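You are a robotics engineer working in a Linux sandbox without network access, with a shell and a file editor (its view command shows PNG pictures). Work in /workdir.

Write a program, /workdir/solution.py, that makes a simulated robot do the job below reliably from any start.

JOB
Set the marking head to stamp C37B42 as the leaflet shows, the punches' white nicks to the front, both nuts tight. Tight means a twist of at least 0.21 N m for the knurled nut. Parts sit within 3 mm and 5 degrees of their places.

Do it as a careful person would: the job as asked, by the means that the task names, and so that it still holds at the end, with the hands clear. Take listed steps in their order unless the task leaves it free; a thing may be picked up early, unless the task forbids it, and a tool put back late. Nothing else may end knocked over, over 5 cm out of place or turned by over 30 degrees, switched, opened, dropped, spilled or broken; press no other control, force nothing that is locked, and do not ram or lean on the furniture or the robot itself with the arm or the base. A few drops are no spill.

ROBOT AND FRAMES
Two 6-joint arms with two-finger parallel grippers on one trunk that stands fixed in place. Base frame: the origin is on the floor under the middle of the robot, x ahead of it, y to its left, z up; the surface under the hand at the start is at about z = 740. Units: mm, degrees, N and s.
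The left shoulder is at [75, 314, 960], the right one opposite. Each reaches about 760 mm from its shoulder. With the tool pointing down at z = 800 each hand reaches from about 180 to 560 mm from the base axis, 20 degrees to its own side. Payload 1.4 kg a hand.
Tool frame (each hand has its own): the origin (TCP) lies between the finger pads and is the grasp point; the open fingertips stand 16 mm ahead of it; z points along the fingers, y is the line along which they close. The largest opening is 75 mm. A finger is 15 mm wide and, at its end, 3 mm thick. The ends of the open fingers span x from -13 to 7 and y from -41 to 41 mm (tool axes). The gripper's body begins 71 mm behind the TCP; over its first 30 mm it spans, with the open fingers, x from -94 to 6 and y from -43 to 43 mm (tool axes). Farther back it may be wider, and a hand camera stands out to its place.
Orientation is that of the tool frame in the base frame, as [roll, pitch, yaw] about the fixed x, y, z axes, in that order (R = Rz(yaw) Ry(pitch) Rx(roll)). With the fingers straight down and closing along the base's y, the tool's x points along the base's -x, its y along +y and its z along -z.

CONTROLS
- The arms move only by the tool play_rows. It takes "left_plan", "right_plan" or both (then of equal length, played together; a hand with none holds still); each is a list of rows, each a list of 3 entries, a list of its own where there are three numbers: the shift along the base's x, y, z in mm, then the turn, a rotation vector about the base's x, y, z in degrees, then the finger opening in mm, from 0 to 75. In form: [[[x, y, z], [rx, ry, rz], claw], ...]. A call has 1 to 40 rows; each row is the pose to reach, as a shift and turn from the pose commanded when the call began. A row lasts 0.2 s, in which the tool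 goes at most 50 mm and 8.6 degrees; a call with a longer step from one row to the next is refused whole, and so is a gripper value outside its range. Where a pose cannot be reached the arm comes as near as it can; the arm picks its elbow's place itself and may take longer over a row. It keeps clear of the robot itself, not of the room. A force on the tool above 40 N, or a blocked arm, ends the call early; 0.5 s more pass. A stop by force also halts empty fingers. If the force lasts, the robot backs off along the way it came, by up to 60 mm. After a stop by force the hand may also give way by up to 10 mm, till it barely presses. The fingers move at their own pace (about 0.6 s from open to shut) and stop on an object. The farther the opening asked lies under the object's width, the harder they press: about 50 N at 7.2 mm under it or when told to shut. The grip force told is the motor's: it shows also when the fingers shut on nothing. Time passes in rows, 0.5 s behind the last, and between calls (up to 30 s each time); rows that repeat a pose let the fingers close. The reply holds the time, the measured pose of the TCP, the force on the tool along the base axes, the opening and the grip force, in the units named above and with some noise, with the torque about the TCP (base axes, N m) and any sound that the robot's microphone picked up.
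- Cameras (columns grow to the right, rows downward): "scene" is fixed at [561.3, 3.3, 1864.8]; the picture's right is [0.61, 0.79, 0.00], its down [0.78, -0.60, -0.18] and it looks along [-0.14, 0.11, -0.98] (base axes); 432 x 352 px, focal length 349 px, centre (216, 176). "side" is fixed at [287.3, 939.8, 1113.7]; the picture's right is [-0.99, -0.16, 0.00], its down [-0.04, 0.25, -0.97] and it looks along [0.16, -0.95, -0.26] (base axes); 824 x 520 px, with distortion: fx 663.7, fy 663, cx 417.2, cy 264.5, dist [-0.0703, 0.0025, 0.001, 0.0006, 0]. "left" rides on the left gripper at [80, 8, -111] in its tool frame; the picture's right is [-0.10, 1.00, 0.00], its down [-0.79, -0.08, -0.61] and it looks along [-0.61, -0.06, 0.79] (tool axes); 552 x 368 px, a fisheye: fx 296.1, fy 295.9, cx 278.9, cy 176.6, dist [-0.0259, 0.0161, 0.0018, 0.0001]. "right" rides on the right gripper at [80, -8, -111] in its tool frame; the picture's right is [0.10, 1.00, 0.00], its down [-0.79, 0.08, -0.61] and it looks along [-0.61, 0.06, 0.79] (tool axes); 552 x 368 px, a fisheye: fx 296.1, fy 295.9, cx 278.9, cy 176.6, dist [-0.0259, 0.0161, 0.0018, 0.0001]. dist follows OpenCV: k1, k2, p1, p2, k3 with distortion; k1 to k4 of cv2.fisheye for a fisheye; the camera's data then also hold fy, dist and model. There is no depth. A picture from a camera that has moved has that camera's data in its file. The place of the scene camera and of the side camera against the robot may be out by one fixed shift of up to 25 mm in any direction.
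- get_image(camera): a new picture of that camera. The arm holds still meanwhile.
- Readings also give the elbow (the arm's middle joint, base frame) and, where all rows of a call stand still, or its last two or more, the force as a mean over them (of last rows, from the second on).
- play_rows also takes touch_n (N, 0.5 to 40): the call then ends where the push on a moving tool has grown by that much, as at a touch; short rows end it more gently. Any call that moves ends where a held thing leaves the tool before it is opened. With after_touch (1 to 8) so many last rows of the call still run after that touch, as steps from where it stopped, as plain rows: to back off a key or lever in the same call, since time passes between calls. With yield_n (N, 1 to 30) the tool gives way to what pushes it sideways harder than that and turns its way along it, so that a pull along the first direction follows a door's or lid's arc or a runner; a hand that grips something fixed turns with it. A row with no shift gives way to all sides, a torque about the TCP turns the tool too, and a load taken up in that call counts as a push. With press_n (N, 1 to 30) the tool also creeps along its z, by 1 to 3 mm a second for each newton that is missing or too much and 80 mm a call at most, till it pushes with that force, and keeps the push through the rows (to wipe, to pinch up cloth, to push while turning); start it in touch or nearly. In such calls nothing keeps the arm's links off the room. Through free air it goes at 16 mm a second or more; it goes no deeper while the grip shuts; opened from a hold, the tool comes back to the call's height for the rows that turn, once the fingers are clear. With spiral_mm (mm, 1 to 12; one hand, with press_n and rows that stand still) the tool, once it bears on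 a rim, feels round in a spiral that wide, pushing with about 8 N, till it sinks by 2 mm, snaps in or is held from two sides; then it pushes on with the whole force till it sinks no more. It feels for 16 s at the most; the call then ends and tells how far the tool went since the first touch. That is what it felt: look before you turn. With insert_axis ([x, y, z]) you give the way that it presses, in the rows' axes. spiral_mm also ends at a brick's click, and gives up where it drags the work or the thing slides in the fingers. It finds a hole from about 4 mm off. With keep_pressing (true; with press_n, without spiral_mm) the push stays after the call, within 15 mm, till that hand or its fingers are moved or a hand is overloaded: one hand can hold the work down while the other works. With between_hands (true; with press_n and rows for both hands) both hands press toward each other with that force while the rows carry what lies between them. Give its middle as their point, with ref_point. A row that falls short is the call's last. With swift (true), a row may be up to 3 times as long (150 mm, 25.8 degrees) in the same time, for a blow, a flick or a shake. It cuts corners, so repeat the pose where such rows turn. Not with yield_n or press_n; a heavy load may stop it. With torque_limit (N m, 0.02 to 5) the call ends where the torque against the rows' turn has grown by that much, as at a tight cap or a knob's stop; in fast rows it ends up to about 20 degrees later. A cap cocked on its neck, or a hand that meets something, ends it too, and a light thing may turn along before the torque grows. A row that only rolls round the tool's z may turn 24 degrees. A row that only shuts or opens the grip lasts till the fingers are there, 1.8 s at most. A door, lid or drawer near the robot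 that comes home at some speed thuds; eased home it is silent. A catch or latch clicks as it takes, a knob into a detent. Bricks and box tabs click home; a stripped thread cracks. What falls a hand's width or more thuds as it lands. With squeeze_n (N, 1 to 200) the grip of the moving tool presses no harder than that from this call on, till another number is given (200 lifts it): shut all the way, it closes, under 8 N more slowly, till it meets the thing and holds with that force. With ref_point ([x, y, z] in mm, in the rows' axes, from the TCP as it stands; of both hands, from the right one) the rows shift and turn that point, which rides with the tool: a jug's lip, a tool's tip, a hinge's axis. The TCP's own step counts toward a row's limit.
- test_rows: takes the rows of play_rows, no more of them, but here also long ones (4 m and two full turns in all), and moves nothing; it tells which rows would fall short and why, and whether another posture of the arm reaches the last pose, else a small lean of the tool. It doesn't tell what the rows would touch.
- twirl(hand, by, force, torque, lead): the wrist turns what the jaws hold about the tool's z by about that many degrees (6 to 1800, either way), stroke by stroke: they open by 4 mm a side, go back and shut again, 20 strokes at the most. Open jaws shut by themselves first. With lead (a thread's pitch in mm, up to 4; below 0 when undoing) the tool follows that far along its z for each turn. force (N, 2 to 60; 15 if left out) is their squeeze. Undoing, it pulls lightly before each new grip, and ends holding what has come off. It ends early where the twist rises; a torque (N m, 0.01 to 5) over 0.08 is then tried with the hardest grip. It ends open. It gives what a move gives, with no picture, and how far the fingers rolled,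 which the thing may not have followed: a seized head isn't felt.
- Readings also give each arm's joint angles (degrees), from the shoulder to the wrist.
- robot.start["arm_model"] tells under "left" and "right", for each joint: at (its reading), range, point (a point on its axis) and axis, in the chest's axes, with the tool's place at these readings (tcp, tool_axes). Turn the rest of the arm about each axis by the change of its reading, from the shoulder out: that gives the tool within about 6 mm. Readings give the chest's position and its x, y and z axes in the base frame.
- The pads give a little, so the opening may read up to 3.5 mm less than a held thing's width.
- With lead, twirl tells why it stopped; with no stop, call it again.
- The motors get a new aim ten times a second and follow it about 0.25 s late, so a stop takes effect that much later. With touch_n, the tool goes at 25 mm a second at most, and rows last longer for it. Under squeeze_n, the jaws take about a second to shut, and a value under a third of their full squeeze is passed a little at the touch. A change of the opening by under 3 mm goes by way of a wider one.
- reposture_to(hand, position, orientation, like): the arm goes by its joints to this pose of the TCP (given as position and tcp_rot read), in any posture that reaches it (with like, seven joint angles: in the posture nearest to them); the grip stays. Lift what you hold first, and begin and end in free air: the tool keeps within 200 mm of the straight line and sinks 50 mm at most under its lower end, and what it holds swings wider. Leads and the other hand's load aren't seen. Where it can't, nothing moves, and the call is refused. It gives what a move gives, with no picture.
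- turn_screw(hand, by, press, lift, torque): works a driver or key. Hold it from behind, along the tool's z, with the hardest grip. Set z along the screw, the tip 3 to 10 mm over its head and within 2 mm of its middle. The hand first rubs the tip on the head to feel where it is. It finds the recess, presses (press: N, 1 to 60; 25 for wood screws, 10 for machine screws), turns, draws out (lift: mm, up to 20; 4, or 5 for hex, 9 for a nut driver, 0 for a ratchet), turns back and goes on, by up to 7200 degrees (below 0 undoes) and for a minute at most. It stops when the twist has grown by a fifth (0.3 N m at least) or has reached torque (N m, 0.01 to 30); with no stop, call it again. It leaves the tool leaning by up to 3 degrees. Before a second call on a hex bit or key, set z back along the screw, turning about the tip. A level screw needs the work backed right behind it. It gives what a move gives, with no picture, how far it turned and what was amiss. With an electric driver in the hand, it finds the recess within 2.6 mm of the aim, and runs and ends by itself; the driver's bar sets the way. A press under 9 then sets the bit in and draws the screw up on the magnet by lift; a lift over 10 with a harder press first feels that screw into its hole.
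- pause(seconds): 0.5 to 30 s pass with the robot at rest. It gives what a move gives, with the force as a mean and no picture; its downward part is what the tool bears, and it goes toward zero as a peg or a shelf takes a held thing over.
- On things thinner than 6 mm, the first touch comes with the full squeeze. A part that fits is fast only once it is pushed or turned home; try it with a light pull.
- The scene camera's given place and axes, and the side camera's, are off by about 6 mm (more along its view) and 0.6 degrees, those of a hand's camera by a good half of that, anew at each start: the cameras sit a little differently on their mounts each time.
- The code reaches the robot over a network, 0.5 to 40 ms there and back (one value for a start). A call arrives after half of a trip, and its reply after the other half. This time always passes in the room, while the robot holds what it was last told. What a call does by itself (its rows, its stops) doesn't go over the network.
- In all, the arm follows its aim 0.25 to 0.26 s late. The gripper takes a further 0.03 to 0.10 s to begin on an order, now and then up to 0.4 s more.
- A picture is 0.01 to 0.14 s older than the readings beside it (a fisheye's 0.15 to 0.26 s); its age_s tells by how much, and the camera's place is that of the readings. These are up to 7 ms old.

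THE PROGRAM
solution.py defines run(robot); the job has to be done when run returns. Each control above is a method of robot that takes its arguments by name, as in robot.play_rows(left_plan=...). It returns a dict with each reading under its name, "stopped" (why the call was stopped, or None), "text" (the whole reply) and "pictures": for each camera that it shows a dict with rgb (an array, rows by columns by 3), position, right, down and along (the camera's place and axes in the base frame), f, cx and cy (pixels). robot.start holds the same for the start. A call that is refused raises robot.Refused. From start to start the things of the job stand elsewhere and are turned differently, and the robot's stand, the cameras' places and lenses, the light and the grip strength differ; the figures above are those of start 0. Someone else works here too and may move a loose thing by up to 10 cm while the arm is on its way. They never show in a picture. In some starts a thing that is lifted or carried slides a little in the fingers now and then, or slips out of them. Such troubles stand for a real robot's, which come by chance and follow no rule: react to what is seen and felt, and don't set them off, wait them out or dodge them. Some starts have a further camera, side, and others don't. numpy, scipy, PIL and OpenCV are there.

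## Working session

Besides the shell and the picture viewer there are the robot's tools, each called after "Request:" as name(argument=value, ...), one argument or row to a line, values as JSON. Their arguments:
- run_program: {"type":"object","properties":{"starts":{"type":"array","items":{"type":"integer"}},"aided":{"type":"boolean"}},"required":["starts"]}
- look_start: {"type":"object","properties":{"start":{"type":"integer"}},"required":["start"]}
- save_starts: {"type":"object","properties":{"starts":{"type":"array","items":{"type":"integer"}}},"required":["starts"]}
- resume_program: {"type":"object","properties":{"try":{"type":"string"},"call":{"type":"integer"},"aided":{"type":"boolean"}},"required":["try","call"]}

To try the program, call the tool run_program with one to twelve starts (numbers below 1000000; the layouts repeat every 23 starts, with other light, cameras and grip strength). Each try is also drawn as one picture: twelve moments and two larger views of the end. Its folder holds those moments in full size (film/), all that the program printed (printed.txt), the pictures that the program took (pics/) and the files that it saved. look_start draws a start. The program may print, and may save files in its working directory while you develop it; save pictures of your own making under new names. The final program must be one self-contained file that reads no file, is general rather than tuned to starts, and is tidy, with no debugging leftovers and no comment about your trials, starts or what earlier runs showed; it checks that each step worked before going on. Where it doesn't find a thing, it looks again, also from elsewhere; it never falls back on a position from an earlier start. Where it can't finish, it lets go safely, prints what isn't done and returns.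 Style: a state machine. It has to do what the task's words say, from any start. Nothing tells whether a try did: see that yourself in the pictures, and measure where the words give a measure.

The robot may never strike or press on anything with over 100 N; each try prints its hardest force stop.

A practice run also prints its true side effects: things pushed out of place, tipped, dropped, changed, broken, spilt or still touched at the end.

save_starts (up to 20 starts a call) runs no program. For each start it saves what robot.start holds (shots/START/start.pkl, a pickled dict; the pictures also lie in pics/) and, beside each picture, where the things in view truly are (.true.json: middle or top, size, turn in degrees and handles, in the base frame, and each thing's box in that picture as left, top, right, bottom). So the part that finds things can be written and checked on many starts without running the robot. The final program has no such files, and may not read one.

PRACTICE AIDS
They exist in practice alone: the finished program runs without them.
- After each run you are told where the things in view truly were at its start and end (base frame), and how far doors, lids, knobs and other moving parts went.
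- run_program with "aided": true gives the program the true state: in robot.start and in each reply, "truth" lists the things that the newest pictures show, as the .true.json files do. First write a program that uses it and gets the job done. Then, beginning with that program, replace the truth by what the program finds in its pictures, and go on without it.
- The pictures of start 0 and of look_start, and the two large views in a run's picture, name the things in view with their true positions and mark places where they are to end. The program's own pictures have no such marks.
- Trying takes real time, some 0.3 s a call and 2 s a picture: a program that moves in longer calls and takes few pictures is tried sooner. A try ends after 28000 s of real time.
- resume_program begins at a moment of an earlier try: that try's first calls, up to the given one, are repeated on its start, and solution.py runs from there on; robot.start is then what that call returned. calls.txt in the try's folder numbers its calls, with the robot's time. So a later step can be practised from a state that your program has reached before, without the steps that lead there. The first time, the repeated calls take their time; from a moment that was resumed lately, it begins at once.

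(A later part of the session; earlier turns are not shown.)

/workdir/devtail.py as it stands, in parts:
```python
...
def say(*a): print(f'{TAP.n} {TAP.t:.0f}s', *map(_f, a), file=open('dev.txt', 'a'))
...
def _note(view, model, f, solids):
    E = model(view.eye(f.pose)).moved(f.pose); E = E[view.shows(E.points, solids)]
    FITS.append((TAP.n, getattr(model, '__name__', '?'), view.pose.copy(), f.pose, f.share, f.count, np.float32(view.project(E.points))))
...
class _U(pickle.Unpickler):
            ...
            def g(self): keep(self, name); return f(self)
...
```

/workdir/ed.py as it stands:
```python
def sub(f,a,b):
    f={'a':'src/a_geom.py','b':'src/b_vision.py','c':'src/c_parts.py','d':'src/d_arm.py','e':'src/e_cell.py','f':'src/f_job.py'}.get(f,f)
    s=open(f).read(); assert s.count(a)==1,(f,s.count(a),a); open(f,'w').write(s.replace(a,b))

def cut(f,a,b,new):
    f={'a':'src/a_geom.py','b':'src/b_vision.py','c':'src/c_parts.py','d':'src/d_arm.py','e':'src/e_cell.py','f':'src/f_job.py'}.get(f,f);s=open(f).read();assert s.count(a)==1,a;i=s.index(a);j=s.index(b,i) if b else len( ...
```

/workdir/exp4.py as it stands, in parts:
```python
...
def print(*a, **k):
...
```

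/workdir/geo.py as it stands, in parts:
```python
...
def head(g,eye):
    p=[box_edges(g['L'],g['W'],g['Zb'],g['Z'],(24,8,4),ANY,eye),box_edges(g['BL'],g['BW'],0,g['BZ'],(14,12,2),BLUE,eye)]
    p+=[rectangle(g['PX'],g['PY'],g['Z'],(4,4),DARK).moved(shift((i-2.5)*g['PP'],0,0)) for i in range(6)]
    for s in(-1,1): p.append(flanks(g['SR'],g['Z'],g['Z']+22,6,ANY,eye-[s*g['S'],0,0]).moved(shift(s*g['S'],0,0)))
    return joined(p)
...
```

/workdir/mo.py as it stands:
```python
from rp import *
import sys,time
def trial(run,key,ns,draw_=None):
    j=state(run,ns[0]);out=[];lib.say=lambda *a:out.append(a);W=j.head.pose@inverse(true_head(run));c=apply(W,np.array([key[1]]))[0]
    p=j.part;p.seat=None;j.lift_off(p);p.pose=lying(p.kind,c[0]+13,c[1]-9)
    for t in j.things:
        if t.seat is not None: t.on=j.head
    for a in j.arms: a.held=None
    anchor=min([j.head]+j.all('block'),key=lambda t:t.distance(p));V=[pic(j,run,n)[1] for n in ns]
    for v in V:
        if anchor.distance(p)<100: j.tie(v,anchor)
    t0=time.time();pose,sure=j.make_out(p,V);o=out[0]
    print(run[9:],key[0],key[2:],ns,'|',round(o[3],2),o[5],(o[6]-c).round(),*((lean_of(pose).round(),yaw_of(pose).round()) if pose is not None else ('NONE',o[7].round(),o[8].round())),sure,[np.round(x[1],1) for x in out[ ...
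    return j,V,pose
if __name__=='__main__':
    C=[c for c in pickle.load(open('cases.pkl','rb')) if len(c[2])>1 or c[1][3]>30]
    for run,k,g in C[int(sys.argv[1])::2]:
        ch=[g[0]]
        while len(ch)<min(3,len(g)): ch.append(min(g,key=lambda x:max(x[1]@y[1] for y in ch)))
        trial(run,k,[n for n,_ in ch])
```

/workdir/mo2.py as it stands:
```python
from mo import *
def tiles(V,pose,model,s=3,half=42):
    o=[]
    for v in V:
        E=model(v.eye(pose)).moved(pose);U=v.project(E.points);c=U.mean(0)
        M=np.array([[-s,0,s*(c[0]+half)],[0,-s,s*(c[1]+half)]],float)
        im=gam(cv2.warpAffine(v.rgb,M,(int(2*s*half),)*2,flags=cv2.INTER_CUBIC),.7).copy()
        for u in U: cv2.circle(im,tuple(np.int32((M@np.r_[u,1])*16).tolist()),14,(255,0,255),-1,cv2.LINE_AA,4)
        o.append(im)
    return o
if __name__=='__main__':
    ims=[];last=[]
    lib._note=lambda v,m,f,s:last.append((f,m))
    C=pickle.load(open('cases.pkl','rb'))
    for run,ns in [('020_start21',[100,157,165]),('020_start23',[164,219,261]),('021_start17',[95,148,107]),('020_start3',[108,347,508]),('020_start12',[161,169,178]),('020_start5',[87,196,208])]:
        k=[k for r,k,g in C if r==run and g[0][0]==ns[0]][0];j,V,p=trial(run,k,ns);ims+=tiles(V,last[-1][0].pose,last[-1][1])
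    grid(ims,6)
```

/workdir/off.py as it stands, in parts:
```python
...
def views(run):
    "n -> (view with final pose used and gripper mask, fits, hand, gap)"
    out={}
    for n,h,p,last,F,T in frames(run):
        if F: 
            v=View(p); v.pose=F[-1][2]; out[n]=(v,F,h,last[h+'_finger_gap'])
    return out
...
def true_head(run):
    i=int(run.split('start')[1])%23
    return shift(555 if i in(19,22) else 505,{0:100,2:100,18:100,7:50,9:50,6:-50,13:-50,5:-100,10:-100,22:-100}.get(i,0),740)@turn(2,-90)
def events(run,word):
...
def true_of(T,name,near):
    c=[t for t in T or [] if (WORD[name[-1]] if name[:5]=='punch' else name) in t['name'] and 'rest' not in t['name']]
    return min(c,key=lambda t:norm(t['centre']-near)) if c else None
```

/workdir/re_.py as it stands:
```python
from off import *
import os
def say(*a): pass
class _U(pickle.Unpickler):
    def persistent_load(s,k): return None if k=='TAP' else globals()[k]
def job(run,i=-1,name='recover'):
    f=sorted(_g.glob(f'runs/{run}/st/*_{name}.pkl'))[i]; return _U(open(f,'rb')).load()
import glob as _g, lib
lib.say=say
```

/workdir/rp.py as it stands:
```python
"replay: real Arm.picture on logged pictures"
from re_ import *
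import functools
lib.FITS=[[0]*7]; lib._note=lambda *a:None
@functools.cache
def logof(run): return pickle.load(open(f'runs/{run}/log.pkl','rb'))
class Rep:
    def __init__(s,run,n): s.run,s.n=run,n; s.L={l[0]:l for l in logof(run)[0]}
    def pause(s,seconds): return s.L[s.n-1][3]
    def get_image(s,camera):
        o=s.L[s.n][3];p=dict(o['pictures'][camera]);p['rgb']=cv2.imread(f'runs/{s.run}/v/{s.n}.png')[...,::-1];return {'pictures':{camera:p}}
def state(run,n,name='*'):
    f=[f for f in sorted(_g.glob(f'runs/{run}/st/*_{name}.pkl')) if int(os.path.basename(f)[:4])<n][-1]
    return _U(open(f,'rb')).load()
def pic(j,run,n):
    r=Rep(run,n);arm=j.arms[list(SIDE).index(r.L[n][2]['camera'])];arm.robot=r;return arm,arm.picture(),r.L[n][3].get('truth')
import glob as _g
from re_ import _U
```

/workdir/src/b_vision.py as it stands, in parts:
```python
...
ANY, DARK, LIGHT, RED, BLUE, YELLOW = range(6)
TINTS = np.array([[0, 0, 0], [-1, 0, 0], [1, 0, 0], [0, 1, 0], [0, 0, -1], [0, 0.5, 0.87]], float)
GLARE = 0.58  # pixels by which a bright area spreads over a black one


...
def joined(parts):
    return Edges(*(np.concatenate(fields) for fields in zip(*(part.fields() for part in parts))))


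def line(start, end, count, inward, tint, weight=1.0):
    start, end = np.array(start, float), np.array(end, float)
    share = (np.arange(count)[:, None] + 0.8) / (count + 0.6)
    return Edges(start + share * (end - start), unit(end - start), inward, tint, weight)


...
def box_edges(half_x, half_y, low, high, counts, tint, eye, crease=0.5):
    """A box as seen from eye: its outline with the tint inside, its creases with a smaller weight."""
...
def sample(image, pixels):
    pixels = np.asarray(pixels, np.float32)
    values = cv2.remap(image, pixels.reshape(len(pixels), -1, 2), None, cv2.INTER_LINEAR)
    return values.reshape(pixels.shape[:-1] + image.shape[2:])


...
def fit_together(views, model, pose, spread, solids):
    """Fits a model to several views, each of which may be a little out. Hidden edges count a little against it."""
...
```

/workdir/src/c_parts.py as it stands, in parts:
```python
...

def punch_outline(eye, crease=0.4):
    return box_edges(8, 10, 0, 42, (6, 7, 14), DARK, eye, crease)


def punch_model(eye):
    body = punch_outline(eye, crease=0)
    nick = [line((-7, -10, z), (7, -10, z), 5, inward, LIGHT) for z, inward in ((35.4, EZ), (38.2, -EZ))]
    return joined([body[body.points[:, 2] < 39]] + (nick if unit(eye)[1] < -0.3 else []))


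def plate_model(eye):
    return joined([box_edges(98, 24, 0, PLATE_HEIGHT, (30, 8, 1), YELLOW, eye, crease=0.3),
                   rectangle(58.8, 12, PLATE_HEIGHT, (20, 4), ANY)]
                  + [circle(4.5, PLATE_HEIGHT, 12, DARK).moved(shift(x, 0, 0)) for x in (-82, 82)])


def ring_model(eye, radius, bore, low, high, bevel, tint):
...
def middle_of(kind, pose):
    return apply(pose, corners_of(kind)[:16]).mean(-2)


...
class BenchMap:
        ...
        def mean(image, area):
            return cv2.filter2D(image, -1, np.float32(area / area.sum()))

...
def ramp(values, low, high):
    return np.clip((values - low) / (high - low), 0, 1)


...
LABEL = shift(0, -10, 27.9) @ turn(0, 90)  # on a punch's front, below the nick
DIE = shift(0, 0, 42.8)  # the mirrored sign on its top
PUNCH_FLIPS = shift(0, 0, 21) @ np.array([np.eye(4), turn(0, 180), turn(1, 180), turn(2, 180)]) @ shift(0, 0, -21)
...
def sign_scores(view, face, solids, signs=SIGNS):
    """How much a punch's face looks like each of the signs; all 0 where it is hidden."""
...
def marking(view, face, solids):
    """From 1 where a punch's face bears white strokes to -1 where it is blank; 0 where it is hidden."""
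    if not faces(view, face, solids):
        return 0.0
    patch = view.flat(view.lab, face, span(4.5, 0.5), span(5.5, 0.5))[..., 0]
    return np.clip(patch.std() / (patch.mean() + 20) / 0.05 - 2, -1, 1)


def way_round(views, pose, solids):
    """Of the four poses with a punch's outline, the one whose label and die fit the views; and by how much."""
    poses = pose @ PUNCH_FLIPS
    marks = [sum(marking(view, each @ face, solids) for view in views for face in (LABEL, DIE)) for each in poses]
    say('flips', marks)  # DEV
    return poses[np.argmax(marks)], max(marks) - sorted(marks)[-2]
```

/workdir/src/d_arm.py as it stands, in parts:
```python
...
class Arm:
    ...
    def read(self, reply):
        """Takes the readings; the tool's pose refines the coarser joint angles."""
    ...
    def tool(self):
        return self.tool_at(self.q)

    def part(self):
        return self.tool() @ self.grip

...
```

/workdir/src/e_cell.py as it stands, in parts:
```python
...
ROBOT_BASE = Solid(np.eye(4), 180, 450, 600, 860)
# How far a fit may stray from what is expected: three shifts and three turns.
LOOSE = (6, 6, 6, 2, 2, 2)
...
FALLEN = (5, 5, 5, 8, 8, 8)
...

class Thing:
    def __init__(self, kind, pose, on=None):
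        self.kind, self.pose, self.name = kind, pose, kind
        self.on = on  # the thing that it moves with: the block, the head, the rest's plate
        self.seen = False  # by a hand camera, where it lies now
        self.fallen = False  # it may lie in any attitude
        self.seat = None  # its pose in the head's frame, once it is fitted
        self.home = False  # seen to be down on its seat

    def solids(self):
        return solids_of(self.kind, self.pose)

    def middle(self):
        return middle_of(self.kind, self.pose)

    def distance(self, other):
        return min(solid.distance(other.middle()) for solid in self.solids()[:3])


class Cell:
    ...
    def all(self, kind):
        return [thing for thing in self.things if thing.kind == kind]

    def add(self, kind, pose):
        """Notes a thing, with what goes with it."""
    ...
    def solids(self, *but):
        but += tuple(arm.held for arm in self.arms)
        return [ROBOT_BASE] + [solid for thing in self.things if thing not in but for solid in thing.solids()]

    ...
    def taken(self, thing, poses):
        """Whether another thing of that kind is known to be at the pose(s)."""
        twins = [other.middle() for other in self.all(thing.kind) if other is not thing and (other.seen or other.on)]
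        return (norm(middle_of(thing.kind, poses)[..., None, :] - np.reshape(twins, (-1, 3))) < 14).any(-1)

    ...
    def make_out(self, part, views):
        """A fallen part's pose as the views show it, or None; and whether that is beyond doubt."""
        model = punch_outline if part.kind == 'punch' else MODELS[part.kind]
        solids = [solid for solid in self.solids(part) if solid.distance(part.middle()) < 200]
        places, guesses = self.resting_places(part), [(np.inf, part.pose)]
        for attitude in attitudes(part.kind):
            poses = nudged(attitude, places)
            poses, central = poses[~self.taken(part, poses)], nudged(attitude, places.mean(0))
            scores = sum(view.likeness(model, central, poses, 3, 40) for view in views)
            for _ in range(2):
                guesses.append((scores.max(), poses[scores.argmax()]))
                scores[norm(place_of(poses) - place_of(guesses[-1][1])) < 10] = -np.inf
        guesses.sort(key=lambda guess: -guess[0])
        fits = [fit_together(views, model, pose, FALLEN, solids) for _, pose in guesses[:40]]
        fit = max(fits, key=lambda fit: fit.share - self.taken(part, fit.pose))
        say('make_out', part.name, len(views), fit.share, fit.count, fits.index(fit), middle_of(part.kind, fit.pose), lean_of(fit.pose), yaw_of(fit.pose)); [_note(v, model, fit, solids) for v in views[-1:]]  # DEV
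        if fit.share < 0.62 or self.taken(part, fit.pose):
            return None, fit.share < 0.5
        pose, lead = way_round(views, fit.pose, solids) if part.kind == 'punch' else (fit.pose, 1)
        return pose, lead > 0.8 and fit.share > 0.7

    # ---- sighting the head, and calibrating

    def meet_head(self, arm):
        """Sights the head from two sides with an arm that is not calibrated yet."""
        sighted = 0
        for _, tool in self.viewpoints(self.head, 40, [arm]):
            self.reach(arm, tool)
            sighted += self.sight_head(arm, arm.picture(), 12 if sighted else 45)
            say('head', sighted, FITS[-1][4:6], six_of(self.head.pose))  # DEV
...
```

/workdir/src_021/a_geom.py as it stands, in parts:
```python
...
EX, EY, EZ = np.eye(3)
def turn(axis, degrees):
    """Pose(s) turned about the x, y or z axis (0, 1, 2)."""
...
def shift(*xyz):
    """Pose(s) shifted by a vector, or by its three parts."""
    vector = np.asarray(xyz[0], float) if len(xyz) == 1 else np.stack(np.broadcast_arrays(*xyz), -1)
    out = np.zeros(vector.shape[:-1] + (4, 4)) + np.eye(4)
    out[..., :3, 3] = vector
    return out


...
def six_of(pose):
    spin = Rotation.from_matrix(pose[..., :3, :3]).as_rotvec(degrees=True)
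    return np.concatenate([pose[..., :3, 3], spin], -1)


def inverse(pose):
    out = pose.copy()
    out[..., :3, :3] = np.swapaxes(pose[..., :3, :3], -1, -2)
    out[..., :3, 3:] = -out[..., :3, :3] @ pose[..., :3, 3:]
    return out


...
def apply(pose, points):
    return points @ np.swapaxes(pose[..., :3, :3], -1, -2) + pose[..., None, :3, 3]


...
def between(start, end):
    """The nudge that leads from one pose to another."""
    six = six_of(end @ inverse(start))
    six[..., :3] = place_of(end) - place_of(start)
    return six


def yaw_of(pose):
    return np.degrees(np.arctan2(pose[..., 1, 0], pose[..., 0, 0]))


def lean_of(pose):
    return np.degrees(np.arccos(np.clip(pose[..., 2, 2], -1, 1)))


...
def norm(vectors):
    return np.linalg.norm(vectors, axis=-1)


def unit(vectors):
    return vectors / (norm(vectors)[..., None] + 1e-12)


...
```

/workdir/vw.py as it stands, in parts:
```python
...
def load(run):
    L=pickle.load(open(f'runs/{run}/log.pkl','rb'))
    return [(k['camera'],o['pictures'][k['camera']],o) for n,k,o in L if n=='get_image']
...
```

View /workdir/pics/a.png

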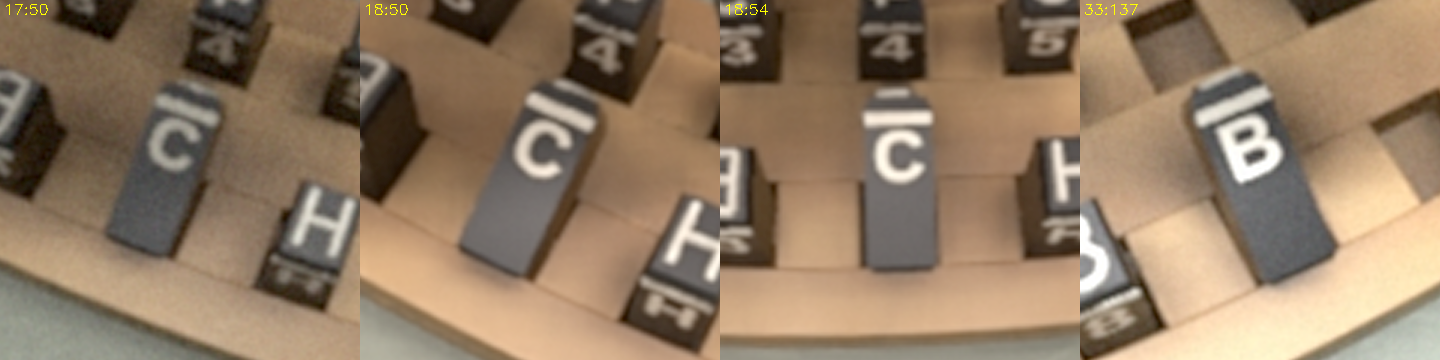

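```bash
cd /workdir && grep -c "left the tool" runs/01[6-9]_*/dev.txt runs/02*/dev.txt | grep -v ":0"; grep -h -A1 "left the tool" runs/02*/dev.txt | cut -c1-150; grep -n "SLID" runs/02*/dev.txt | cut -c1-150 | head -20; ls runs | awk -F_ '{print $1}' | uniq -c | tail -8
```

```text
runs/018_start12/dev.txt:1
runs/021_start17/dev.txt:1
runs/021_start18/dev.txt:1
runs/021_start33/dev.txt:4
45 70s PRINT Setback: the left arm stopped: stopped in row 12 (left hand): the held thing left the tool; the commanded pose is now the measured one.
45 70s TRUTH [[[461.0 241.0 769.0] -119.0 68]]
--
45 70s PRINT Setback: the left arm stopped: stopped in row 15 (left hand): the held thing left the tool; the commanded pose is now the measured one.
45 70s TRUTH [[[521.0 335.0 769.0] -124.0 67]]
--
131 247s PRINT Setback: the right arm stopped: stopped in row 15 (right hand): the held thing left the tool; the commanded pose is now the measured on
131 247s TRUTH [[[493.0 169.0 769.0] -69.0 65]]
--
186 368s PRINT Setback: the right arm stopped: stopped in row 7 (right hand): the held thing left the tool; the commanded pose is now the measured one
186 368s TRUTH [[[487.0 159.0 770.0] -62.0 90]]
--
208 415s PRINT Setback: the right arm stopped: stopped in row 3 (right hand): the held thing left the tool; the commanded pose is now the measured one
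208 415s TRUTH [[[466.0 168.0 770.0] -73.0 90]]
--
239 476s PRINT Setback: the right arm stopped: stopped in row 15 (right hand): the held thing left the tool; the commanded pose is now the measured on
239 476s TRUTH [[[389.0 182.0 750.0] -143.0 90]]
runs/020_start10/dev.txt:71:378 622s SLID? 0.47 0.5 0.47 [-3.4 0.05 3.2 0.85 -4.6 -0.41]
runs/020_start10/dev.txt:73:381 626s SLID? 0.47 0.49 0.41 [2.6 0.26 -2.7 -0.16 5.8 -1.9]
runs/020_start10/dev.txt:82:404 670s SLID? 0.49 0.49 0.49 [2.0 0.44 0.59 0.7 -4.4 -1.1]
runs/020_start10/dev.txt:84:407 674s SLID? 0.47 0.49 0.49 [2.7 0.23 -0.23 0.29 -0.3 -1.6]
runs/020_start10/dev.txt:93:429 720s SLID? 0.48 0.5 0.74 [10.5 -0.12 -2.6 0.36 -10.3 -0.09]
runs/020_start10/dev.txt:103:456 773s SLID? 0.71 0.47 0.58 [-6.1 -0.56 -10.8 -2.5 15.1 -0.54]
runs/020_start10/dev.txt:105:459 776s SLID? 0.31 0.5 0.7 [-3.9 -0.09 -12.9 -1.8 15.3 -1.6]
runs/020_start10/dev.txt:108:464 785s SLID? 0.42 0.45 0.55 [-5.8 -0.58 -9.3 -2.0 13.9 -1.1]
runs/020_start10/dev.txt:111:469 794s SLID? 0.42 0.47 0.72 [-2.8 -0.24 -12.7 -1.7 14.8 -1.5]
runs/020_start10/dev.txt:122:502 849s SLID? 0.45 0.5 0.64 [7.3 0.3 -0.49 0.24 -13.8 -1.4]
runs/020_start10/dev.txt:124:505 852s SLID? 0.46 0.49 0.62 [-4.6 -0.24 -7.8 -0.91 14.3 -0.59]
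runs/020_start10/dev.txt:132:526 892s SLID? 0.41 0.5 0.84 [6.3 -0.3 -3.5 -0.06 4.2 -0.01]
runs/020_start10/dev.txt:137:533 906s SLID? 0.8 0.46 0.58 [-4.9 0.15 -6.8 0.34 10.0 -0.13]
runs/020_start10/dev.txt:139:536 909s SLID? 0.48 0.48 0.69 [3.5 -0.27 -4.4 -0.27 11.0 -0.03]
runs/020_start10/dev.txt:143:540 920s SLID? 0.44 0.44 0.78 [2.3 -0.1 -0.75 -0.04 -0.26 -0.12]
runs/020_start10/dev.txt:145:544 926s SLID? 0.45 0.45 0.8 [1.8 -0.17 -0.96 -0.29 -0.07 -0.15]
runs/020_start10/dev.txt:149:548 936s SLID? 0.82 0.48 0.7 [2.4 0.07 -0.62 0.43 -0.08 -0.14]
runs/020_start10/dev.txt:151:551 940s SLID? 0.82 0.45 0.68 [4.2 -0.15 -3.1 0.04 4.8 -0.14]
runs/020_start10/dev.txt:155:555 951s SLID? 0.85 0.5 0.61 [6.8 -0.13 -3.5 -0.09 4.7 0]
runs/020_start10/dev.txt:157:558 954s SLID? 0.47 0.45 0.73 [4.3 -0.18 -3.0 -0.08 4.6 -0.03]
      1 014
      1 015
      1 016
      4 017
     12 018
      1 019
     12 020
     12 021
```

```bash
cd /workdir && ls runs | grep -E "^0(18|20|21)" | tr '\n' ' '; echo; sed -n 1,14p runs/020_start17/dev.txt | cut -c1-200; echo; sed -n 1,13p runs/021_start17/dev.txt | cut -c1-200; echo;  sed -n 7,13p runs/021_start18/dev.txt | cut -c1-200; echo; sed -n 38,46p runs/021_start33/dev.txt | cut -c1-200; grep -B4 "left the tool" runs/018_start12/dev.txt | cut -c1-200; python - <<'E'
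from rp import *
for run,ns in (('021_start17',(44,45,46)),('021_start18',(44,45)),('021_start33',(130,131))):
    L={l[0]:l for l in logof(run)[0]}
    for n in ns: print(run,n,L[n][1],len(list(L[n][2].values())[0]),L[n][3]['text'][:330].replace('\n',' | '), {k:v for k,v in L[n][3].items() if 'finger' in k})
E
```

```text
018_start0 018_start10 018_start12 018_start13 018_start14 018_start15 018_start2 018_start4 018_start5 018_start6 018_start7 018_start9 020_start10 020_start12 020_start16 020_start17 020_start18 020_start19 020_start20 020_start21 020_start22 020_start23 020_start3 020_start5 021_start16 021_start17 021_start18 021_start19 021_start20 021_start21 021_start23 021_start26 021_start27 021_start28 021_start33 021_start35 
13 16s head 1 [1 232] [525.3 2.3 739.5 -0.03 0.01 -90.4]
17 22s head 2 [0.97 246] [523.6 1.6 739.0 0.09 -0.04 -91.1]
22 34s head 1 [1 226] [519.0 6.8 739.4 0.17 -0.14 -90.3]
26 40s head 2 [0.91 221] [517.6 9.9 737.9 0 -0.42 -87.9]
30 47s locate block 30 0.7 180 [-7.3 2.3 -2.1 0.88 0.62 2.0]
34 52s locate block 20 0.98 149 [0.68 -1.5 -0.64 0.42 0.37 0.04]
34 52s read 78BCH12345 0 0.21
38 56s locate block 20 0.98 155 [0.16 1.1 0.1 0.25 0.23 0.13]
38 56s read 78BCH12345 0.81 0.51
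38 56s plan punch C left direct lean 36.0 0 merit 0.96 0.93 [463.0 254.1 744.3] -28 0
42 61s locate block 18 0.98 133 [0.18 -1.1 0.53 0.27 0.24 -0.02]
46 67s locate block 5 0.9 126 [0.87 0.66 0.02 0.16 -0.02 0.11]
47 68s take [0.9 126] [464.4 253.3 745.5] error [-0.45 2.0 -0.32 -0.14 -0.21 0.17] gap 15.1
52 78s SLID? 0.49 0.5 0.83 [6.8 0.01 -5.0 0.18 5.4 -0.01]

13 17s head 1 [1 232] [525.5 3.0 739.6 -0.03 0.01 -90.3]
17 22s head 2 [0.96 246] [523.8 1.8 739.0 0.17 -0.05 -90.6]
22 36s head 1 [0.98 225] [518.8 7.4 739.3 0.18 -0.16 -89.9]
27 44s head 2 [0.94 215] [517.5 9.8 738.4 -0.03 -0.33 -88.1]
31 50s locate block 30 0.88 136 [-7.3 3.2 -1.9 0.88 0.58 1.9]
35 55s locate block 20 0.99 150 [1.5 0.12 -0.75 0.4 0.32 0.33]
35 55s read 78BCH12345 0.87 0.39
35 55s plan punch C left direct lean 36.0 0 merit 0.96 0.93 [463.3 255.2 743.9] -28 0
39 60s locate block 18 0.99 130 [0.24 -1.3 0.54 0.34 0.34 -0.02]
43 66s locate block 5 0.88 125 [0.53 0.23 -0.13 0.22 -0.03 0.19]
44 67s take [0.88 125] [464.4 253.8 744.7] error [-0.13 1.0 1.5 -0.24 0.13 -0.24] gap 15.1
45 70s PRINT Setback: the left arm stopped: stopped in row 12 (left hand): the held thing left the tool; the commanded pose is now the measured one.
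45 70s TRUTH [[[461.0 241.0 769.0] -119.0 68]]

35 55s read 78BCH12345 0.87 0.39
35 55s plan punch C left direct lean 18.0 0 merit 0.92 0.94 [516.1 342.6 747.2] -33 0
39 60s locate block 18 1.0 155 [-0.14 -0.98 0.12 0.07 -0.07 -0.16]
43 65s locate block 5 0.95 133 [0.11 -0.07 -0.19 0.02 -0.08 0.08]
44 67s take [0.95 133] [515.6 341.6 747.5] error [1.0 -0.24 1.1 -0.1 -0.04 -0.14] gap 15.4
45 70s PRINT Setback: the left arm stopped: stopped in row 15 (left hand): the held thing left the tool; the commanded pose is now the measured one.
45 70s TRUTH [[[521.0 335.0 769.0] -124.0 67]]

115 214s feel 0 [0.17 0.5 14.6 0.12 -0.33 -0.05] depth 5.4
116 216s in 3.0
120 221s stands punch 7 [0.97]
120 221s plan punch B right direct lean 45.0 0 merit 0.96 0.95 [486.7 160.5 749.0] 22 0
125 236s locate block 18 0.98 133 [-7.7 -0.5 0.43 0.04 0.24 -0.03]
129 242s locate block 5 0.85 157 [-0.36 0.46 0.25 0.09 0.2 0.13]
130 243s take [0.85 157] [478.6 160.6 749.6] error [0.55 -0.02 0 -0.07 0.23 -0.26] gap 14.9
131 247s PRINT Setback: the right arm stopped: stopped in row 15 (right hand): the held thing left the tool; the commanded pose is now the measured one.
131 247s TRUTH [[[493.0 169.0 769.0] -69.0 65]]
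42 60s plan punch C left True lean 33.0 0 merit 0.99 0.89 [398.9 194.2 747.3] -14 0
46 65s locate block 18 0.99 144 [-0.19 -0.66 0.66 0.25 0.15 -0.05]
50 70s locate block 5 0.95 125 [0.65 0.6 -0.09 0.19 0.01 0.27]
51 72s take [0.95 125] [399.9 193.4 748.7] error [-1.6 0.59 0.6 -0.28 -0.16 -0.16] gap 15.3
52 74s PRINT Setback: the left arm stopped: stopped in row 11 (left hand): the held thing left the tool; the commanded pose is now the measured one.
021_start17 44 play_rows 3 time: 67.2 | left_position: [447.9, 248.9, 789.0] | left_tcp_rot: [-179.8, 35.1, 149.9] | left_force: [-2.2, -0.2, 0.4] | left_mean force: [-1.77, 0.31, 0.1] | left_wrist_torque: [-0.02, -0.03, -0.04] | left_finger_gap: 15.1 | left_finger_force: 53.1 | left_joint angles: [3.5, 24.4, 0.0, 127.3, -3.8, 74.9, -22.3] | left_elbow: [189.0, 292.1, 1200 {'left_finger_gap': 15.1, 'left_finger_force': 53.1, 'right_finger_gap': 75.0, 'right_finger_force': 0.1}
021_start17 45 play_rows 15 time: 70.1 | left_position: [452.7, 247.8, 836.9] | left_tcp_rot: [179.9, 35.7, 150.0] | left_force: [1.5, -0.3, -1.0] | left_wrist_torque: [-0.01, 0.05, 0.0] | left_finger_gap: 0.0 | left_finger_force: 40.9 | left_joint angles: [3.7, 17.3, 0.0, 123.5, 6.3, 75.1, -21.8] | left_elbow: [159.1, 294.0, 1212.1] | right_position: [219.7, -376.1, 1014.0 {'left_finger_gap': 0.0, 'left_finger_force': 40.9, 'right_finger_gap': 75.0, 'right_finger_force': 0.1}
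021_start17 46 play_rows 10 time: 72.8 | left_position: [458.8, 245.8, 866.5] | left_tcp_rot: [-179.8, -1.2, 177.6] | left_force: [-9.3, 1.7, -1.6] | left_wrist_torque: [-0.08, -0.02, -0.04] | left_finger_gap: 74.8 | left_finger_force: 0.0 | left_joint angles: [7.1, 43.9, 0.0, 70.0, 67.3, 89.7, 4.7] | left_elbow: [260.8, 275.1, 1150.1] | right_position: [219.7, -376.1, 1014 {'left_finger_gap': 74.8, 'left_finger_force': 0.0, 'right_finger_gap': 75.0, 'right_finger_force': 0.0}
021_start18 44 play_rows 3 time: 66.8 | left_position: [511.1, 343.2, 794.1] | left_tcp_rot: [-177.8, 19.0, 149.0] | left_force: [0.4, -0.1, 0.8] | left_mean force: [0.08, 0.1, -0.11] | left_wrist_torque: [0.02, 0.02, -0.03] | left_finger_gap: 15.4 | left_finger_force: 50.1 | left_joint angles: [-7.1, 44.1, 0.0, 86.1, 36.0, 76.6, -36.8] | left_elbow: [261.9, 325.0, 1149.9] {'left_finger_gap': 15.4, 'left_finger_force': 50.1, 'right_finger_gap': 75.0, 'right_finger_force': 0.0}
021_start18 45 play_rows 15 time: 70.1 | left_position: [511.1, 343.5, 842.7] | left_tcp_rot: [-178.2, 19.2, 149.1] | left_force: [0.5, 1.1, 0.2] | left_wrist_torque: [0.02, 0.04, -0.02] | left_finger_gap: 0.0 | left_finger_force: 37.1 | left_joint angles: [-7.1, 39.5, 0.0, 82.3, 43.9, 76.8, -36.6] | left_elbow: [246.0, 323.1, 1164.0] | right_position: [217.1, -377.0, 1013. {'left_finger_gap': 0.0, 'left_finger_force': 37.1, 'right_finger_gap': 75.0, 'right_finger_force': 0.0}
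021_start33 130 play_rows 3 time: 243.3 | left_position: [218.5, 378.3, 1011.2] | left_tcp_rot: [179.6, 0.2, -179.8] | left_force: [2.4, 0.5, 0.7] | left_mean force: [1.83, -0.11, 0.61] | left_wrist_torque: [0.04, -0.01, 0.06] | left_finger_gap: 75.1 | left_finger_force: 0.0 | left_joint angles: [-20.9, -11.8, 0.0, 108.0, 83.5, 90.3, -20.8] | left_elbow: [27.8, 288.1, 1218. {'left_finger_gap': 75.1, 'left_finger_force': 0.0, 'right_finger_gap': 14.9, 'right_finger_force': 53.4}
021_start33 131 play_rows 15 time: 246.7 | left_position: [218.7, 378.4, 1011.1] | left_tcp_rot: [179.6, 0.2, -179.9] | left_force: [-0.6, 0.0, -0.2] | left_wrist_torque: [-0.01, 0.01, 0.0] | left_finger_gap: 75.1 | left_finger_force: 0.1 | left_joint angles: [-20.9, -11.8, 0.0, 108.0, 83.5, 90.3, -20.7] | left_elbow: [27.8, 288.1, 1218.0] | right_position: [473.9, 173.9, 86 {'left_finger_gap': 75.1, 'left_finger_force': 0.1, 'right_finger_gap': 0.0, 'right_finger_force': 36.5}
```

```bash
cd /workdir && cat > slides.py <<'E'
from rp import *
import sys
for d in sorted(glob.glob(f'runs/{sys.argv[1]}_*')):
    run=d[5:];o=[];done=set()
    for n,name,lean,l in events(run,'look'):
        f=[f for f in sorted(glob.glob(f'runs/{run}/st/*_bring.pkl')) if int(os.path.basename(f)[:4])<n]
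        if not f: continue
        j=state(run,n,'bring');L={l[0]:l for l in logof(run)[0]};a=j.arm;a.read(L[n-1][3])
        F=[x for x in logof(run)[1] if x[0]==n and 'head' in x[1] and x[4]>.7]
        if not F: continue
        H=F[-1][3];tool=F[-1][2]@inverse(a.mount);W=H@inverse(true_head(run))
        m=middle_of(j.part.kind,tool@a.grip);t=true_of(L[n][3].get('truth'),name,apply(inverse(W),m[None])[0])
        if t is None: continue
        e=apply(W,np.array([t['centre']]))[0]-m
        if norm(e)>4.5 and f[-1] not in done: done.add(f[-1]);o.append(f"{n}:{name[-5:]} l{lean:.0f} {e.round().astype(int)} t{t['tilt']}")
    print(run,' | '.join(o))
E
python slides.py 020 > /tmp/s0 2>&1 & python slides.py 021 > /tmp/s1 2>&1; wait; cut -c1-330 /tmp/s0 /tmp/s1
```

```text
020_start10 456:nch 7 l15 [-4  0  3] t2
020_start12 
020_start16 
020_start17 
020_start18 
020_start19 
020_start20 
020_start21 
020_start22 565:nut l30 [ 2  2 -4] t0
020_start23 
020_start3 
020_start5 
021_start16 303:nut l18 [ 1  1 -4] t1 | 479:nut l15 [ 3  0 -5] t1
021_start17 
021_start18 
021_start19 324:nut l30 [ 1  2 -4] t1 | 523:nut l30 [ 3  1 -5] t0
021_start20 401:nut l30 [ 2  5 -5] t2
021_start21 509:nut l15 [ 3  0 -5] t0
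021_start23 391:nut l27 [ 0  1 -5] t0 | 551:nut l30 [ 2  0 -4] t1
021_start26 
021_start27 353:nut l18 [ 1  1 -5] t1 | 535:nut l18 [ 1  0 -5] t1
021_start28 
021_start33 
021_start35 295:nut l18 [ 1  2 -4] t0 | 495:nut l15 [ 3  0 -4] t1
```

```bash
cd /workdir && cat ed.py && python - <<'E'
from ed import *
cut('c','def way_round(','XXXXEND','') if False else None
s=open('src/c_parts.py').read()
i=s.index('def way_round(')
s=s[:i]+'''def way_round(views, poses, sign, solids):
    """Of the ways in which a punch can fill one of the outlines, the one that its nick, label and die bear out.

    Gives that fit, and its lead over the best one in another attitude.
    """
    fits = [fit_together(views, functools.partial(punch_model, crease=0.4), pose @ flip, FALLEN, solids)
            for pose in poses for flip in PUNCH_FLIPS]
    merits = np.array([fit.share for fit in fits])
    for k, fit in enumerate(fits):
        merits[k] += 0.15 * np.mean([marking(view, fit.pose @ face, solids) for view in views for face in (LABEL, DIE)])
        merits[k] += 0.2 * ramp(max(sign_scores(view, fit.pose @ LABEL, solids, sign)[0] for view in views), 0.6, 0.9)
    best = fits[merits.argmax()]
    rivals = [norm(between(best.pose, fit.pose)[3:]) > 45 for fit in fits]
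    say('flips', merits.argmax(), best.share, merits.max(), merits[rivals].max())  # DEV
    return best, merits.max() - merits[rivals].max()

'''
open('src/c_parts.py','w').write(s)
sub('c','''def punch_model(eye):
    body = punch_outline(eye, crease=0)''','''def punch_model(eye, crease=0):
    body = punch_outline(eye, crease)''')
# spreads move up
s=open('src/e_cell.py').read()
a=s.index('# How far a fit may stray');b=s.index('\n\nclass Thing')
blk=s[a:b];s=s[:a]+s[b:];open('src/e_cell.py','w').write(s)
sub('b',"GLARE = 0.58  # pixels by which a bright area spreads over a black one\n","GLARE = 0.58  # pixels by which a bright area spreads over a black one\n"+blk)
cut('e',"        fit = max(fits, key=lambda fit: fit.share - self.taken(part, fit.pose))","    # ---- sighting the head",'''        fits = sorted((fit for fit in fits if not self.taken(part, fit.pose)), key=lambda fit: -fit.share)
        if not fits or fits[0].share < 0.5:
            return None, True
        fit, lead = fits[0], 1.0
        if part.kind == 'punch':
            poses = [fit.pose for k, fit in enumerate(fits)
                     if all(norm(between(fit.pose, other.pose)) > 8 for other in fits[:k])]
            fit, lead = way_round(views, poses[:6], part.name[-1], solids)
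        say('make_out', part.name, len(views), fit.share, fit.count, fits[0].share, middle_of(part.kind, fit.pose), lean_of(fit.pose), yaw_of(fit.pose)); [_note(v, model, fit, solids) for v in views[-1:]]  # DEV
        return fit.pose if fit.share > 0.62 else None, fit.share > 0.7 and lead > 0.06

''')
E
sed -i 's/t0=time.time();pose,sure=j.make_out(p,V);o=out\[0\]/t0=time.time();pose,sure=j.make_out(p,V);o=out[-1]/; s/round(o\[3\],2),o\[5\]/round(o[3],2),round(o[5],2)/; s/\[np.round(x\[1\],1) for x in out\[1:\]\]/[np.round(x[1:],2).tolist() for x in out[:-1]]/' mo.py
(python mo.py 0 > /tmp/mo0.txt 2>&1 & python mo.py 1 > /tmp/mo1.txt 2>&1; wait; cat /tmp/mo0.txt /tmp/mo1.txt | cut -c1-230)
```

```text
def sub(f,a,b):
    f={'a':'src/a_geom.py','b':'src/b_vision.py','c':'src/c_parts.py','d':'src/d_arm.py','e':'src/e_cell.py','f':'src/f_job.py'}.get(f,f)
    s=open(f).read(); assert s.count(a)==1,(f,s.count(a),a); open(f,'w').write(s.replace(a,b))

def cut(f,a,b,new):
    f={'a':'src/a_geom.py','b':'src/b_vision.py','c':'src/c_parts.py','d':'src/d_arm.py','e':'src/e_cell.py','f':'src/f_job.py'}.get(f,f);s=open(f).read();assert s.count(a)==1,a;i=s.index(a);j=s.index(b,i) if b else len(s);open(f,'w').write(s[:i]+new+s[j:])
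Traceback (most recent call last):
  File "/workdir/mo.py", line 20, in <module>
    trial(run,k,[n for n,_ in ch])
    ~~~~~^^^^^^^^^^^^^^^^^^^^^^^^^
  File "/workdir/mo.py", line 12, in trial
    t0=time.time();pose,sure=j.make_out(p,V);o=out[-1]
                             ~~~~~~~~~~^^^^^
  File "<string>", line 1362, in make_out
  File "<string>", line 783, in way_round
  File "<string>", line 460, in fit_together
  File "<string>", line 392, in fit
  File "<string>", line 349, in shows
  File "<string>", line 294, in sample
ValueError: cannot reshape array of size 0 into shape (0,newaxis,2)
10 plate (-90.0, 10) [740, 744, 748] | 0.81 0.81 [ 0.  1. -2.] 8.0 89.0 True [] 4
Traceback (most recent call last):
  File "/workdir/mo.py", line 20, in <module>
    trial(run,k,[n for n,_ in ch])
    ~~~~~^^^^^^^^^^^^^^^^^^^^^^^^^
  File "/workdir/mo.py", line 12, in trial
    t0=time.time();pose,sure=j.make_out(p,V);o=out[-1]
                             ~~~~~~~~~~^^^^^
  File "<string>", line 1362, in make_out
  File "<string>", line 783, in way_round
  File "<string>", line 463, in fit_together
  File "<string>", line 392, in fit
  File "<string>", line 349, in shows
  File "<string>", line 294, in sample
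ValueError: cannot reshape array of size 0 into shape (0,newaxis,2)
```

```bash
cd /workdir && python - <<'E'
from ed import *
cut('c','def punch_outline(','def plate_model','''def punch_outline(eye, crease=0.4):
    return box_edges(8, 10, 0, 42, (6, 7, 14), DARK, eye, crease)


def punch_with_nick(eye, crease=0.4):
    nick = [line((-7, -10, z), (7, -10, z), 5, inward, LIGHT) for z, inward in ((35.4, EZ), (38.2, -EZ))]
    return joined([punch_outline(eye, crease)] + (nick if unit(eye)[1] < -0.3 else []))


def punch_model(eye):
    """Only the sharp edges; the die's end is bevelled."""
    edges = punch_with_nick(eye, crease=0)
    return edges[edges.points[:, 2] < 39]


''')
sub('c','functools.partial(punch_model, crease=0.4)','punch_with_nick')
sub('b','''    values = cv2.remap(image, pixels.reshape(len(pixels), -1, 2), None, cv2.INTER_LINEAR)
    return values''','''    values = cv2.remap(image, pixels.reshape(len(pixels), -1, 2), None, cv2.INTER_LINEAR) if pixels.size else pixels
    return values''')
E
(python mo.py 0 > /tmp/mo0.txt 2>&1 & python mo.py 1 > /tmp/mo1.txt 2>&1; wait; cat /tmp/mo0.txt /tmp/mo1.txt | cut -c1-230)
```

```text
10 punch 7 (-88.0, 0) [479, 483, 487] | 0.73 0.77 [ 0. -0. -0.] 0.0 -88.0 True [[3.0, 0.73, 1.05, 0.85]] 6
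12 punch B (-90.0, 90) [161, 169, 178] | 0.72 0.72 [-2. -0.  2.] 89.0 -88.0 False [[2.0, 0.72, 0.76, 0.71]] 6
17 punch 3 (-84.0, 90) [156, 235, 160] | 0.64 0.8 [-2. -0.  1.] 90.0 -84.0 False [[3.0, 0.64, 0.92, 0.78]] 6
20 punch C (-90.0, 12) [112, 121, 171] | 0.76 0.78 [ 0.  0. -1.] 12.0 -90.0 False [[8.0, 0.76, 0.84, 0.84]] 5
21 punch C (-90.0, 90) [100, 157, 165] | 0.62 0.6 [-7. -0.  2.] NONE 90.0 -90.0 False [[3.0, 0.62, 0.67, 0.61]] 6
3 punch 3 (-90.0, 90) [108, 347, 508] | 0.66 0.67 [1. 0. 0.] 91.0 -87.0 False [[2.0, 0.66, 0.69, 0.66]] 5
17 punch C (-119.0, 68) [50] | 0.93 0.91 [ 5.  1. -1.] 74.0 -117.0 True [[3.0, 0.93, 1.2, 0.91]] 2
18 punch C (-124.0, 67) [50, 54] | 0.82 0.72 [-1.  0.  1.] 74.0 -122.0 True [[3.0, 0.82, 1.09, 0.78]] 4
33 punch B (-62.0, 90) [195] | 0.87 0.8 [-1.  3. -3.] 94.0 -65.0 True [[3.0, 0.87, 1.1, 0.8]] 2
33 punch B (-109.0, 90) [272] | 0.81 0.85 [11. -7. -4.] 22.0 78.0 False [[7.0, 0.81, 0.87, 0.87]] 1
10 plate (-90.0, 10) [740, 744, 748] | 0.81 0.81 [ 0.  1. -2.] 8.0 89.0 True [] 4
16 punch 2 (-91.0, 23) [224, 232, 247] | 0.87 0.87 [ 1. -0. -1.] 23.0 -90.0 False [[0.0, 0.87, 0.94, 0.94]] 6
19 punch 4 (-89.0, 90) [314, 318, 323] | 0.7 0.7 [ 1.  0. -2.] 89.0 -88.0 False [[2.0, 0.7, 0.75, 0.7]] 6
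20 punch C (-90.0, 0) [188, 259, 299] | 0.74 0.66 [-1.  0. -2.] 8.0 -89.0 True [[0.0, 0.74, 1.0, 0.73]] 6
23 punch 7 (-93.0, 90) [164, 219, 261] | 0.52 0.61 [-10.  -3.  10.] NONE 90.0 -92.0 False [[3.0, 0.52, 0.8, 0.67]] 6
5 punch C (-90.0, 15) [87, 196, 208] | 0.65 0.68 [ 0. -0. -2.] 13.0 -87.0 False [[0.0, 0.65, 0.9, 0.75]] 5
17 punch C (-120.0, 55) [95, 148, 107] | 0.6 0.64 [ 5. -0. -4.] NONE 59.0 -119.0 False [[7.0, 0.6, 0.9, 0.66]] 5
33 punch B (-69.0, 65) [137] | 0.91 0.9 [-3.  1. -1.] 70.0 -69.0 True [[15.0, 0.91, 1.15, 0.97]] 2
33 punch B (-73.0, 90) [215] | 0.77 0.77 [ 33. -46.   0.] 119.0 -91.0 False [[2.0, 0.77, 0.77, 0.75]] 2
```

```bash
cd /workdir && sed -i "s/('020_start3',\[108,347,508\])/('020_start17',[156,235,160])/; s/('020_start12',\[161,169,178\])/('020_start16',[224,232,247])/; s/tiles(V,last\[-1\]\[0\].pose,last\[-1\]\[1\])/tiles(V,last[-1][0].pose,punch_with_nick)/" mo2.py && python mo2.py >/dev/null
```

```text
(no output)
```

View /workdir/pics/a.png

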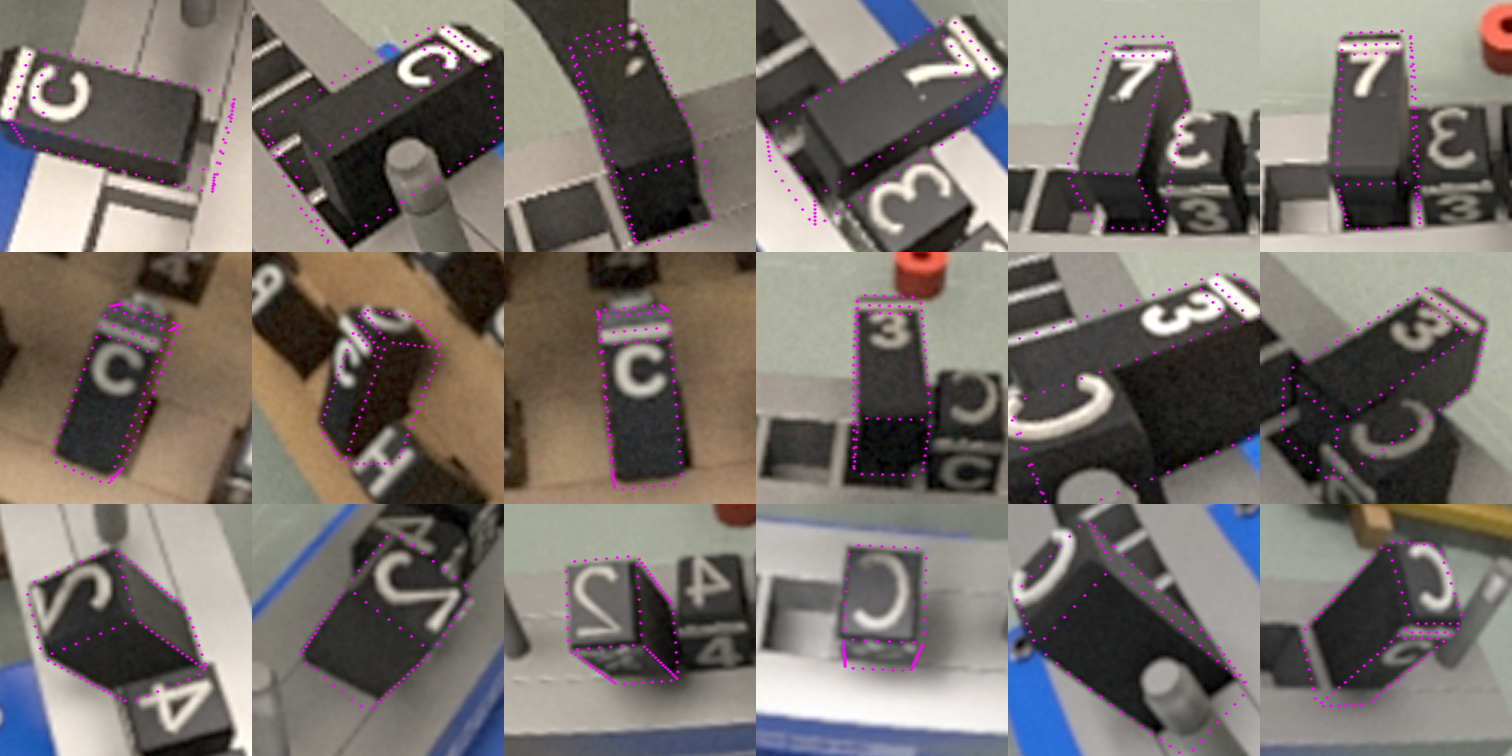

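```bash
cd /workdir && cat > t.py <<'E'
from mo import *
C=pickle.load(open('cases.pkl','rb'))
for run,ns in [('020_start21',[100,157,165]),('020_start23',[164,219,261]),('021_start17',[95,148,107]),('020_start17',[156,235,160]),('020_start12',[161,169,178])]:
    k=[k for r,k,g in C if r==run and g[0][0]==ns[0]][0];j,V,p=trial(run,k,ns)
    W=j.head.pose@inverse(true_head(run));T=W@shift(k[1])@turn(2,k[2])@turn(0,-k[3])@shift(0,0,-22)
    S=j.solids(j.part)
    for m in (punch_outline,punch_with_nick):
        f=fit_together(V,m,T,FALLEN,S);print('   ',round(f.share,2),six_of(inverse(T)@f.pose),[round(v.fit(m,T,(1,1,1,.5,.5,.5),S,(3,2)).share,2) for v in V],[sign_scores(v,f.pose@LABEL,S,k[0][-1]).round(2) for v in V],[round(float(marking(v,f.pose@F,S)),1) for v in V for F in (LABEL,DIE)])
E
python t.py
```

```text
21 punch C (-90.0, 90) [100, 157, 165] | 0.62 0.6 [-7. -0.  2.] NONE 90.0 -90.0 False [[3.0, 0.62, 0.67, 0.61]] 5
    0.66 [ 0.31 -2.85 -3.91  0.59  0.7  -0.09] [np.float64(0.76), np.float64(0.67), np.float64(0.73)] [array([0.5], dtype=float32), array([0.83], dtype=float32), array([0.])] [1.0, 0.0, 1.0, 0.0, 0.0, 0.0]
    0.31 [ 2.52 -6.26 -4.59 -2.03  0.46  1.03] [np.float64(0.79), np.float64(0.72), np.float64(0.73)] [array([0.28], dtype=float32), array([0.76], dtype=float32), array([0.])] [1.0, 0.0, 1.0, 0.0, 0.0, 0.0]
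23 punch 7 (-93.0, 90) [164, 219, 261] | 0.52 0.61 [-10.  -3.  10.] NONE 90.0 -92.0 False [[3.0, 0.52, 0.8, 0.67]] 6
    0.61 [ 3.7  -8.54 -9.15 -1.95 -2.13 -0.38] [np.float64(0.71), np.float64(0.78), np.float64(0.89)] [array([0.58], dtype=float32), array([0.93], dtype=float32), array([0.87], dtype=float32)] [1.0, 0.0, 1.0, 0.0, 1.0, 0.0]
    0.53 [  4.01 -10.58  -8.85  -3.03  -1.93   1.17] [np.float64(0.6), np.float64(0.79), np.float64(0.68)] [array([0.6], dtype=float32), array([0.94], dtype=float32), array([0.94], dtype=float32)] [1.0, 0.0, 1.0, 0.0, 1.0, 0.0]
17 punch C (-120.0, 55) [95, 148, 107] | 0.6 0.64 [ 5. -0. -4.] NONE 59.0 -119.0 False [[7.0, 0.6, 0.9, 0.66]] 5
    0.56 [-0.58  0.86  3.43  5.89 -1.31  1.18] [np.float64(0.53), np.float64(0.49), np.float64(0.3)] [array([0.65], dtype=float32), array([0.2], dtype=float32), array([0.77], dtype=float32)] [1.0, 0.0, 1.0, 1.0, 1.0, 0.0]
    0.51 [-0.08  0.34  3.6   6.54 -1.39  1.62] [np.float64(0.53), np.float64(0.53), np.float64(0.31)] [array([0.54], dtype=float32), array([0.21], dtype=float32), array([0.69], dtype=float32)] [1.0, 0.0, 1.0, 1.0, 1.0, 0.0]
17 punch 3 (-84.0, 90) [156, 235, 160] | 0.64 0.8 [-2. -0.  1.] 90.0 -84.0 False [[3.0, 0.64, 0.92, 0.78]] 5
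    0.68 [ 0.4  -1.79 -4.38  1.84  0.93  0.25] [np.float64(0.8), np.float64(0.9), np.float64(0.81)] [array([0.91], dtype=float32), array([0.29], dtype=float32), array([0.6], dtype=float32)] [1.0, 0.0, 1.0, 0.0, 1.0, 0.0]
    0.65 [-0.48 -0.98 -1.82  0.47  1.42  2.11] [np.float64(0.75), np.float64(0.81), np.float64(0.7)] [array([0.91], dtype=float32), array([0.91], dtype=float32), array([0.91], dtype=float32)] [1.0, 0.0, 1.0, 0.0, 1.0, 0.0]
12 punch B (-90.0, 90) [161, 169, 178] | 0.72 0.72 [-2. -0.  2.] 89.0 -88.0 False [[2.0, 0.72, 0.76, 0.71]] 6
    0.72 [ 0.43 -2.18 -0.42 -0.76 -0.55  0.23] [np.float64(0.9), np.float64(0.5), np.float64(0.69)] [array([-0.07], dtype=float32), array([0.16], dtype=float32), array([0.08], dtype=float32)] [-1.0, 0.0, -1.0, 0.0, -1.0, 0.0]
    0.62 [ 0.42 -2.17 -0.41 -0.72 -0.56  0.2 ] [np.float64(0.76), np.float64(0.43), np.float64(0.6)] [array([-0.07], dtype=float32), array([0.15], dtype=float32), array([0.08], dtype=float32)] [-1.0, 0.0, -1.0, 0.0, -1.0, 0.0]
```

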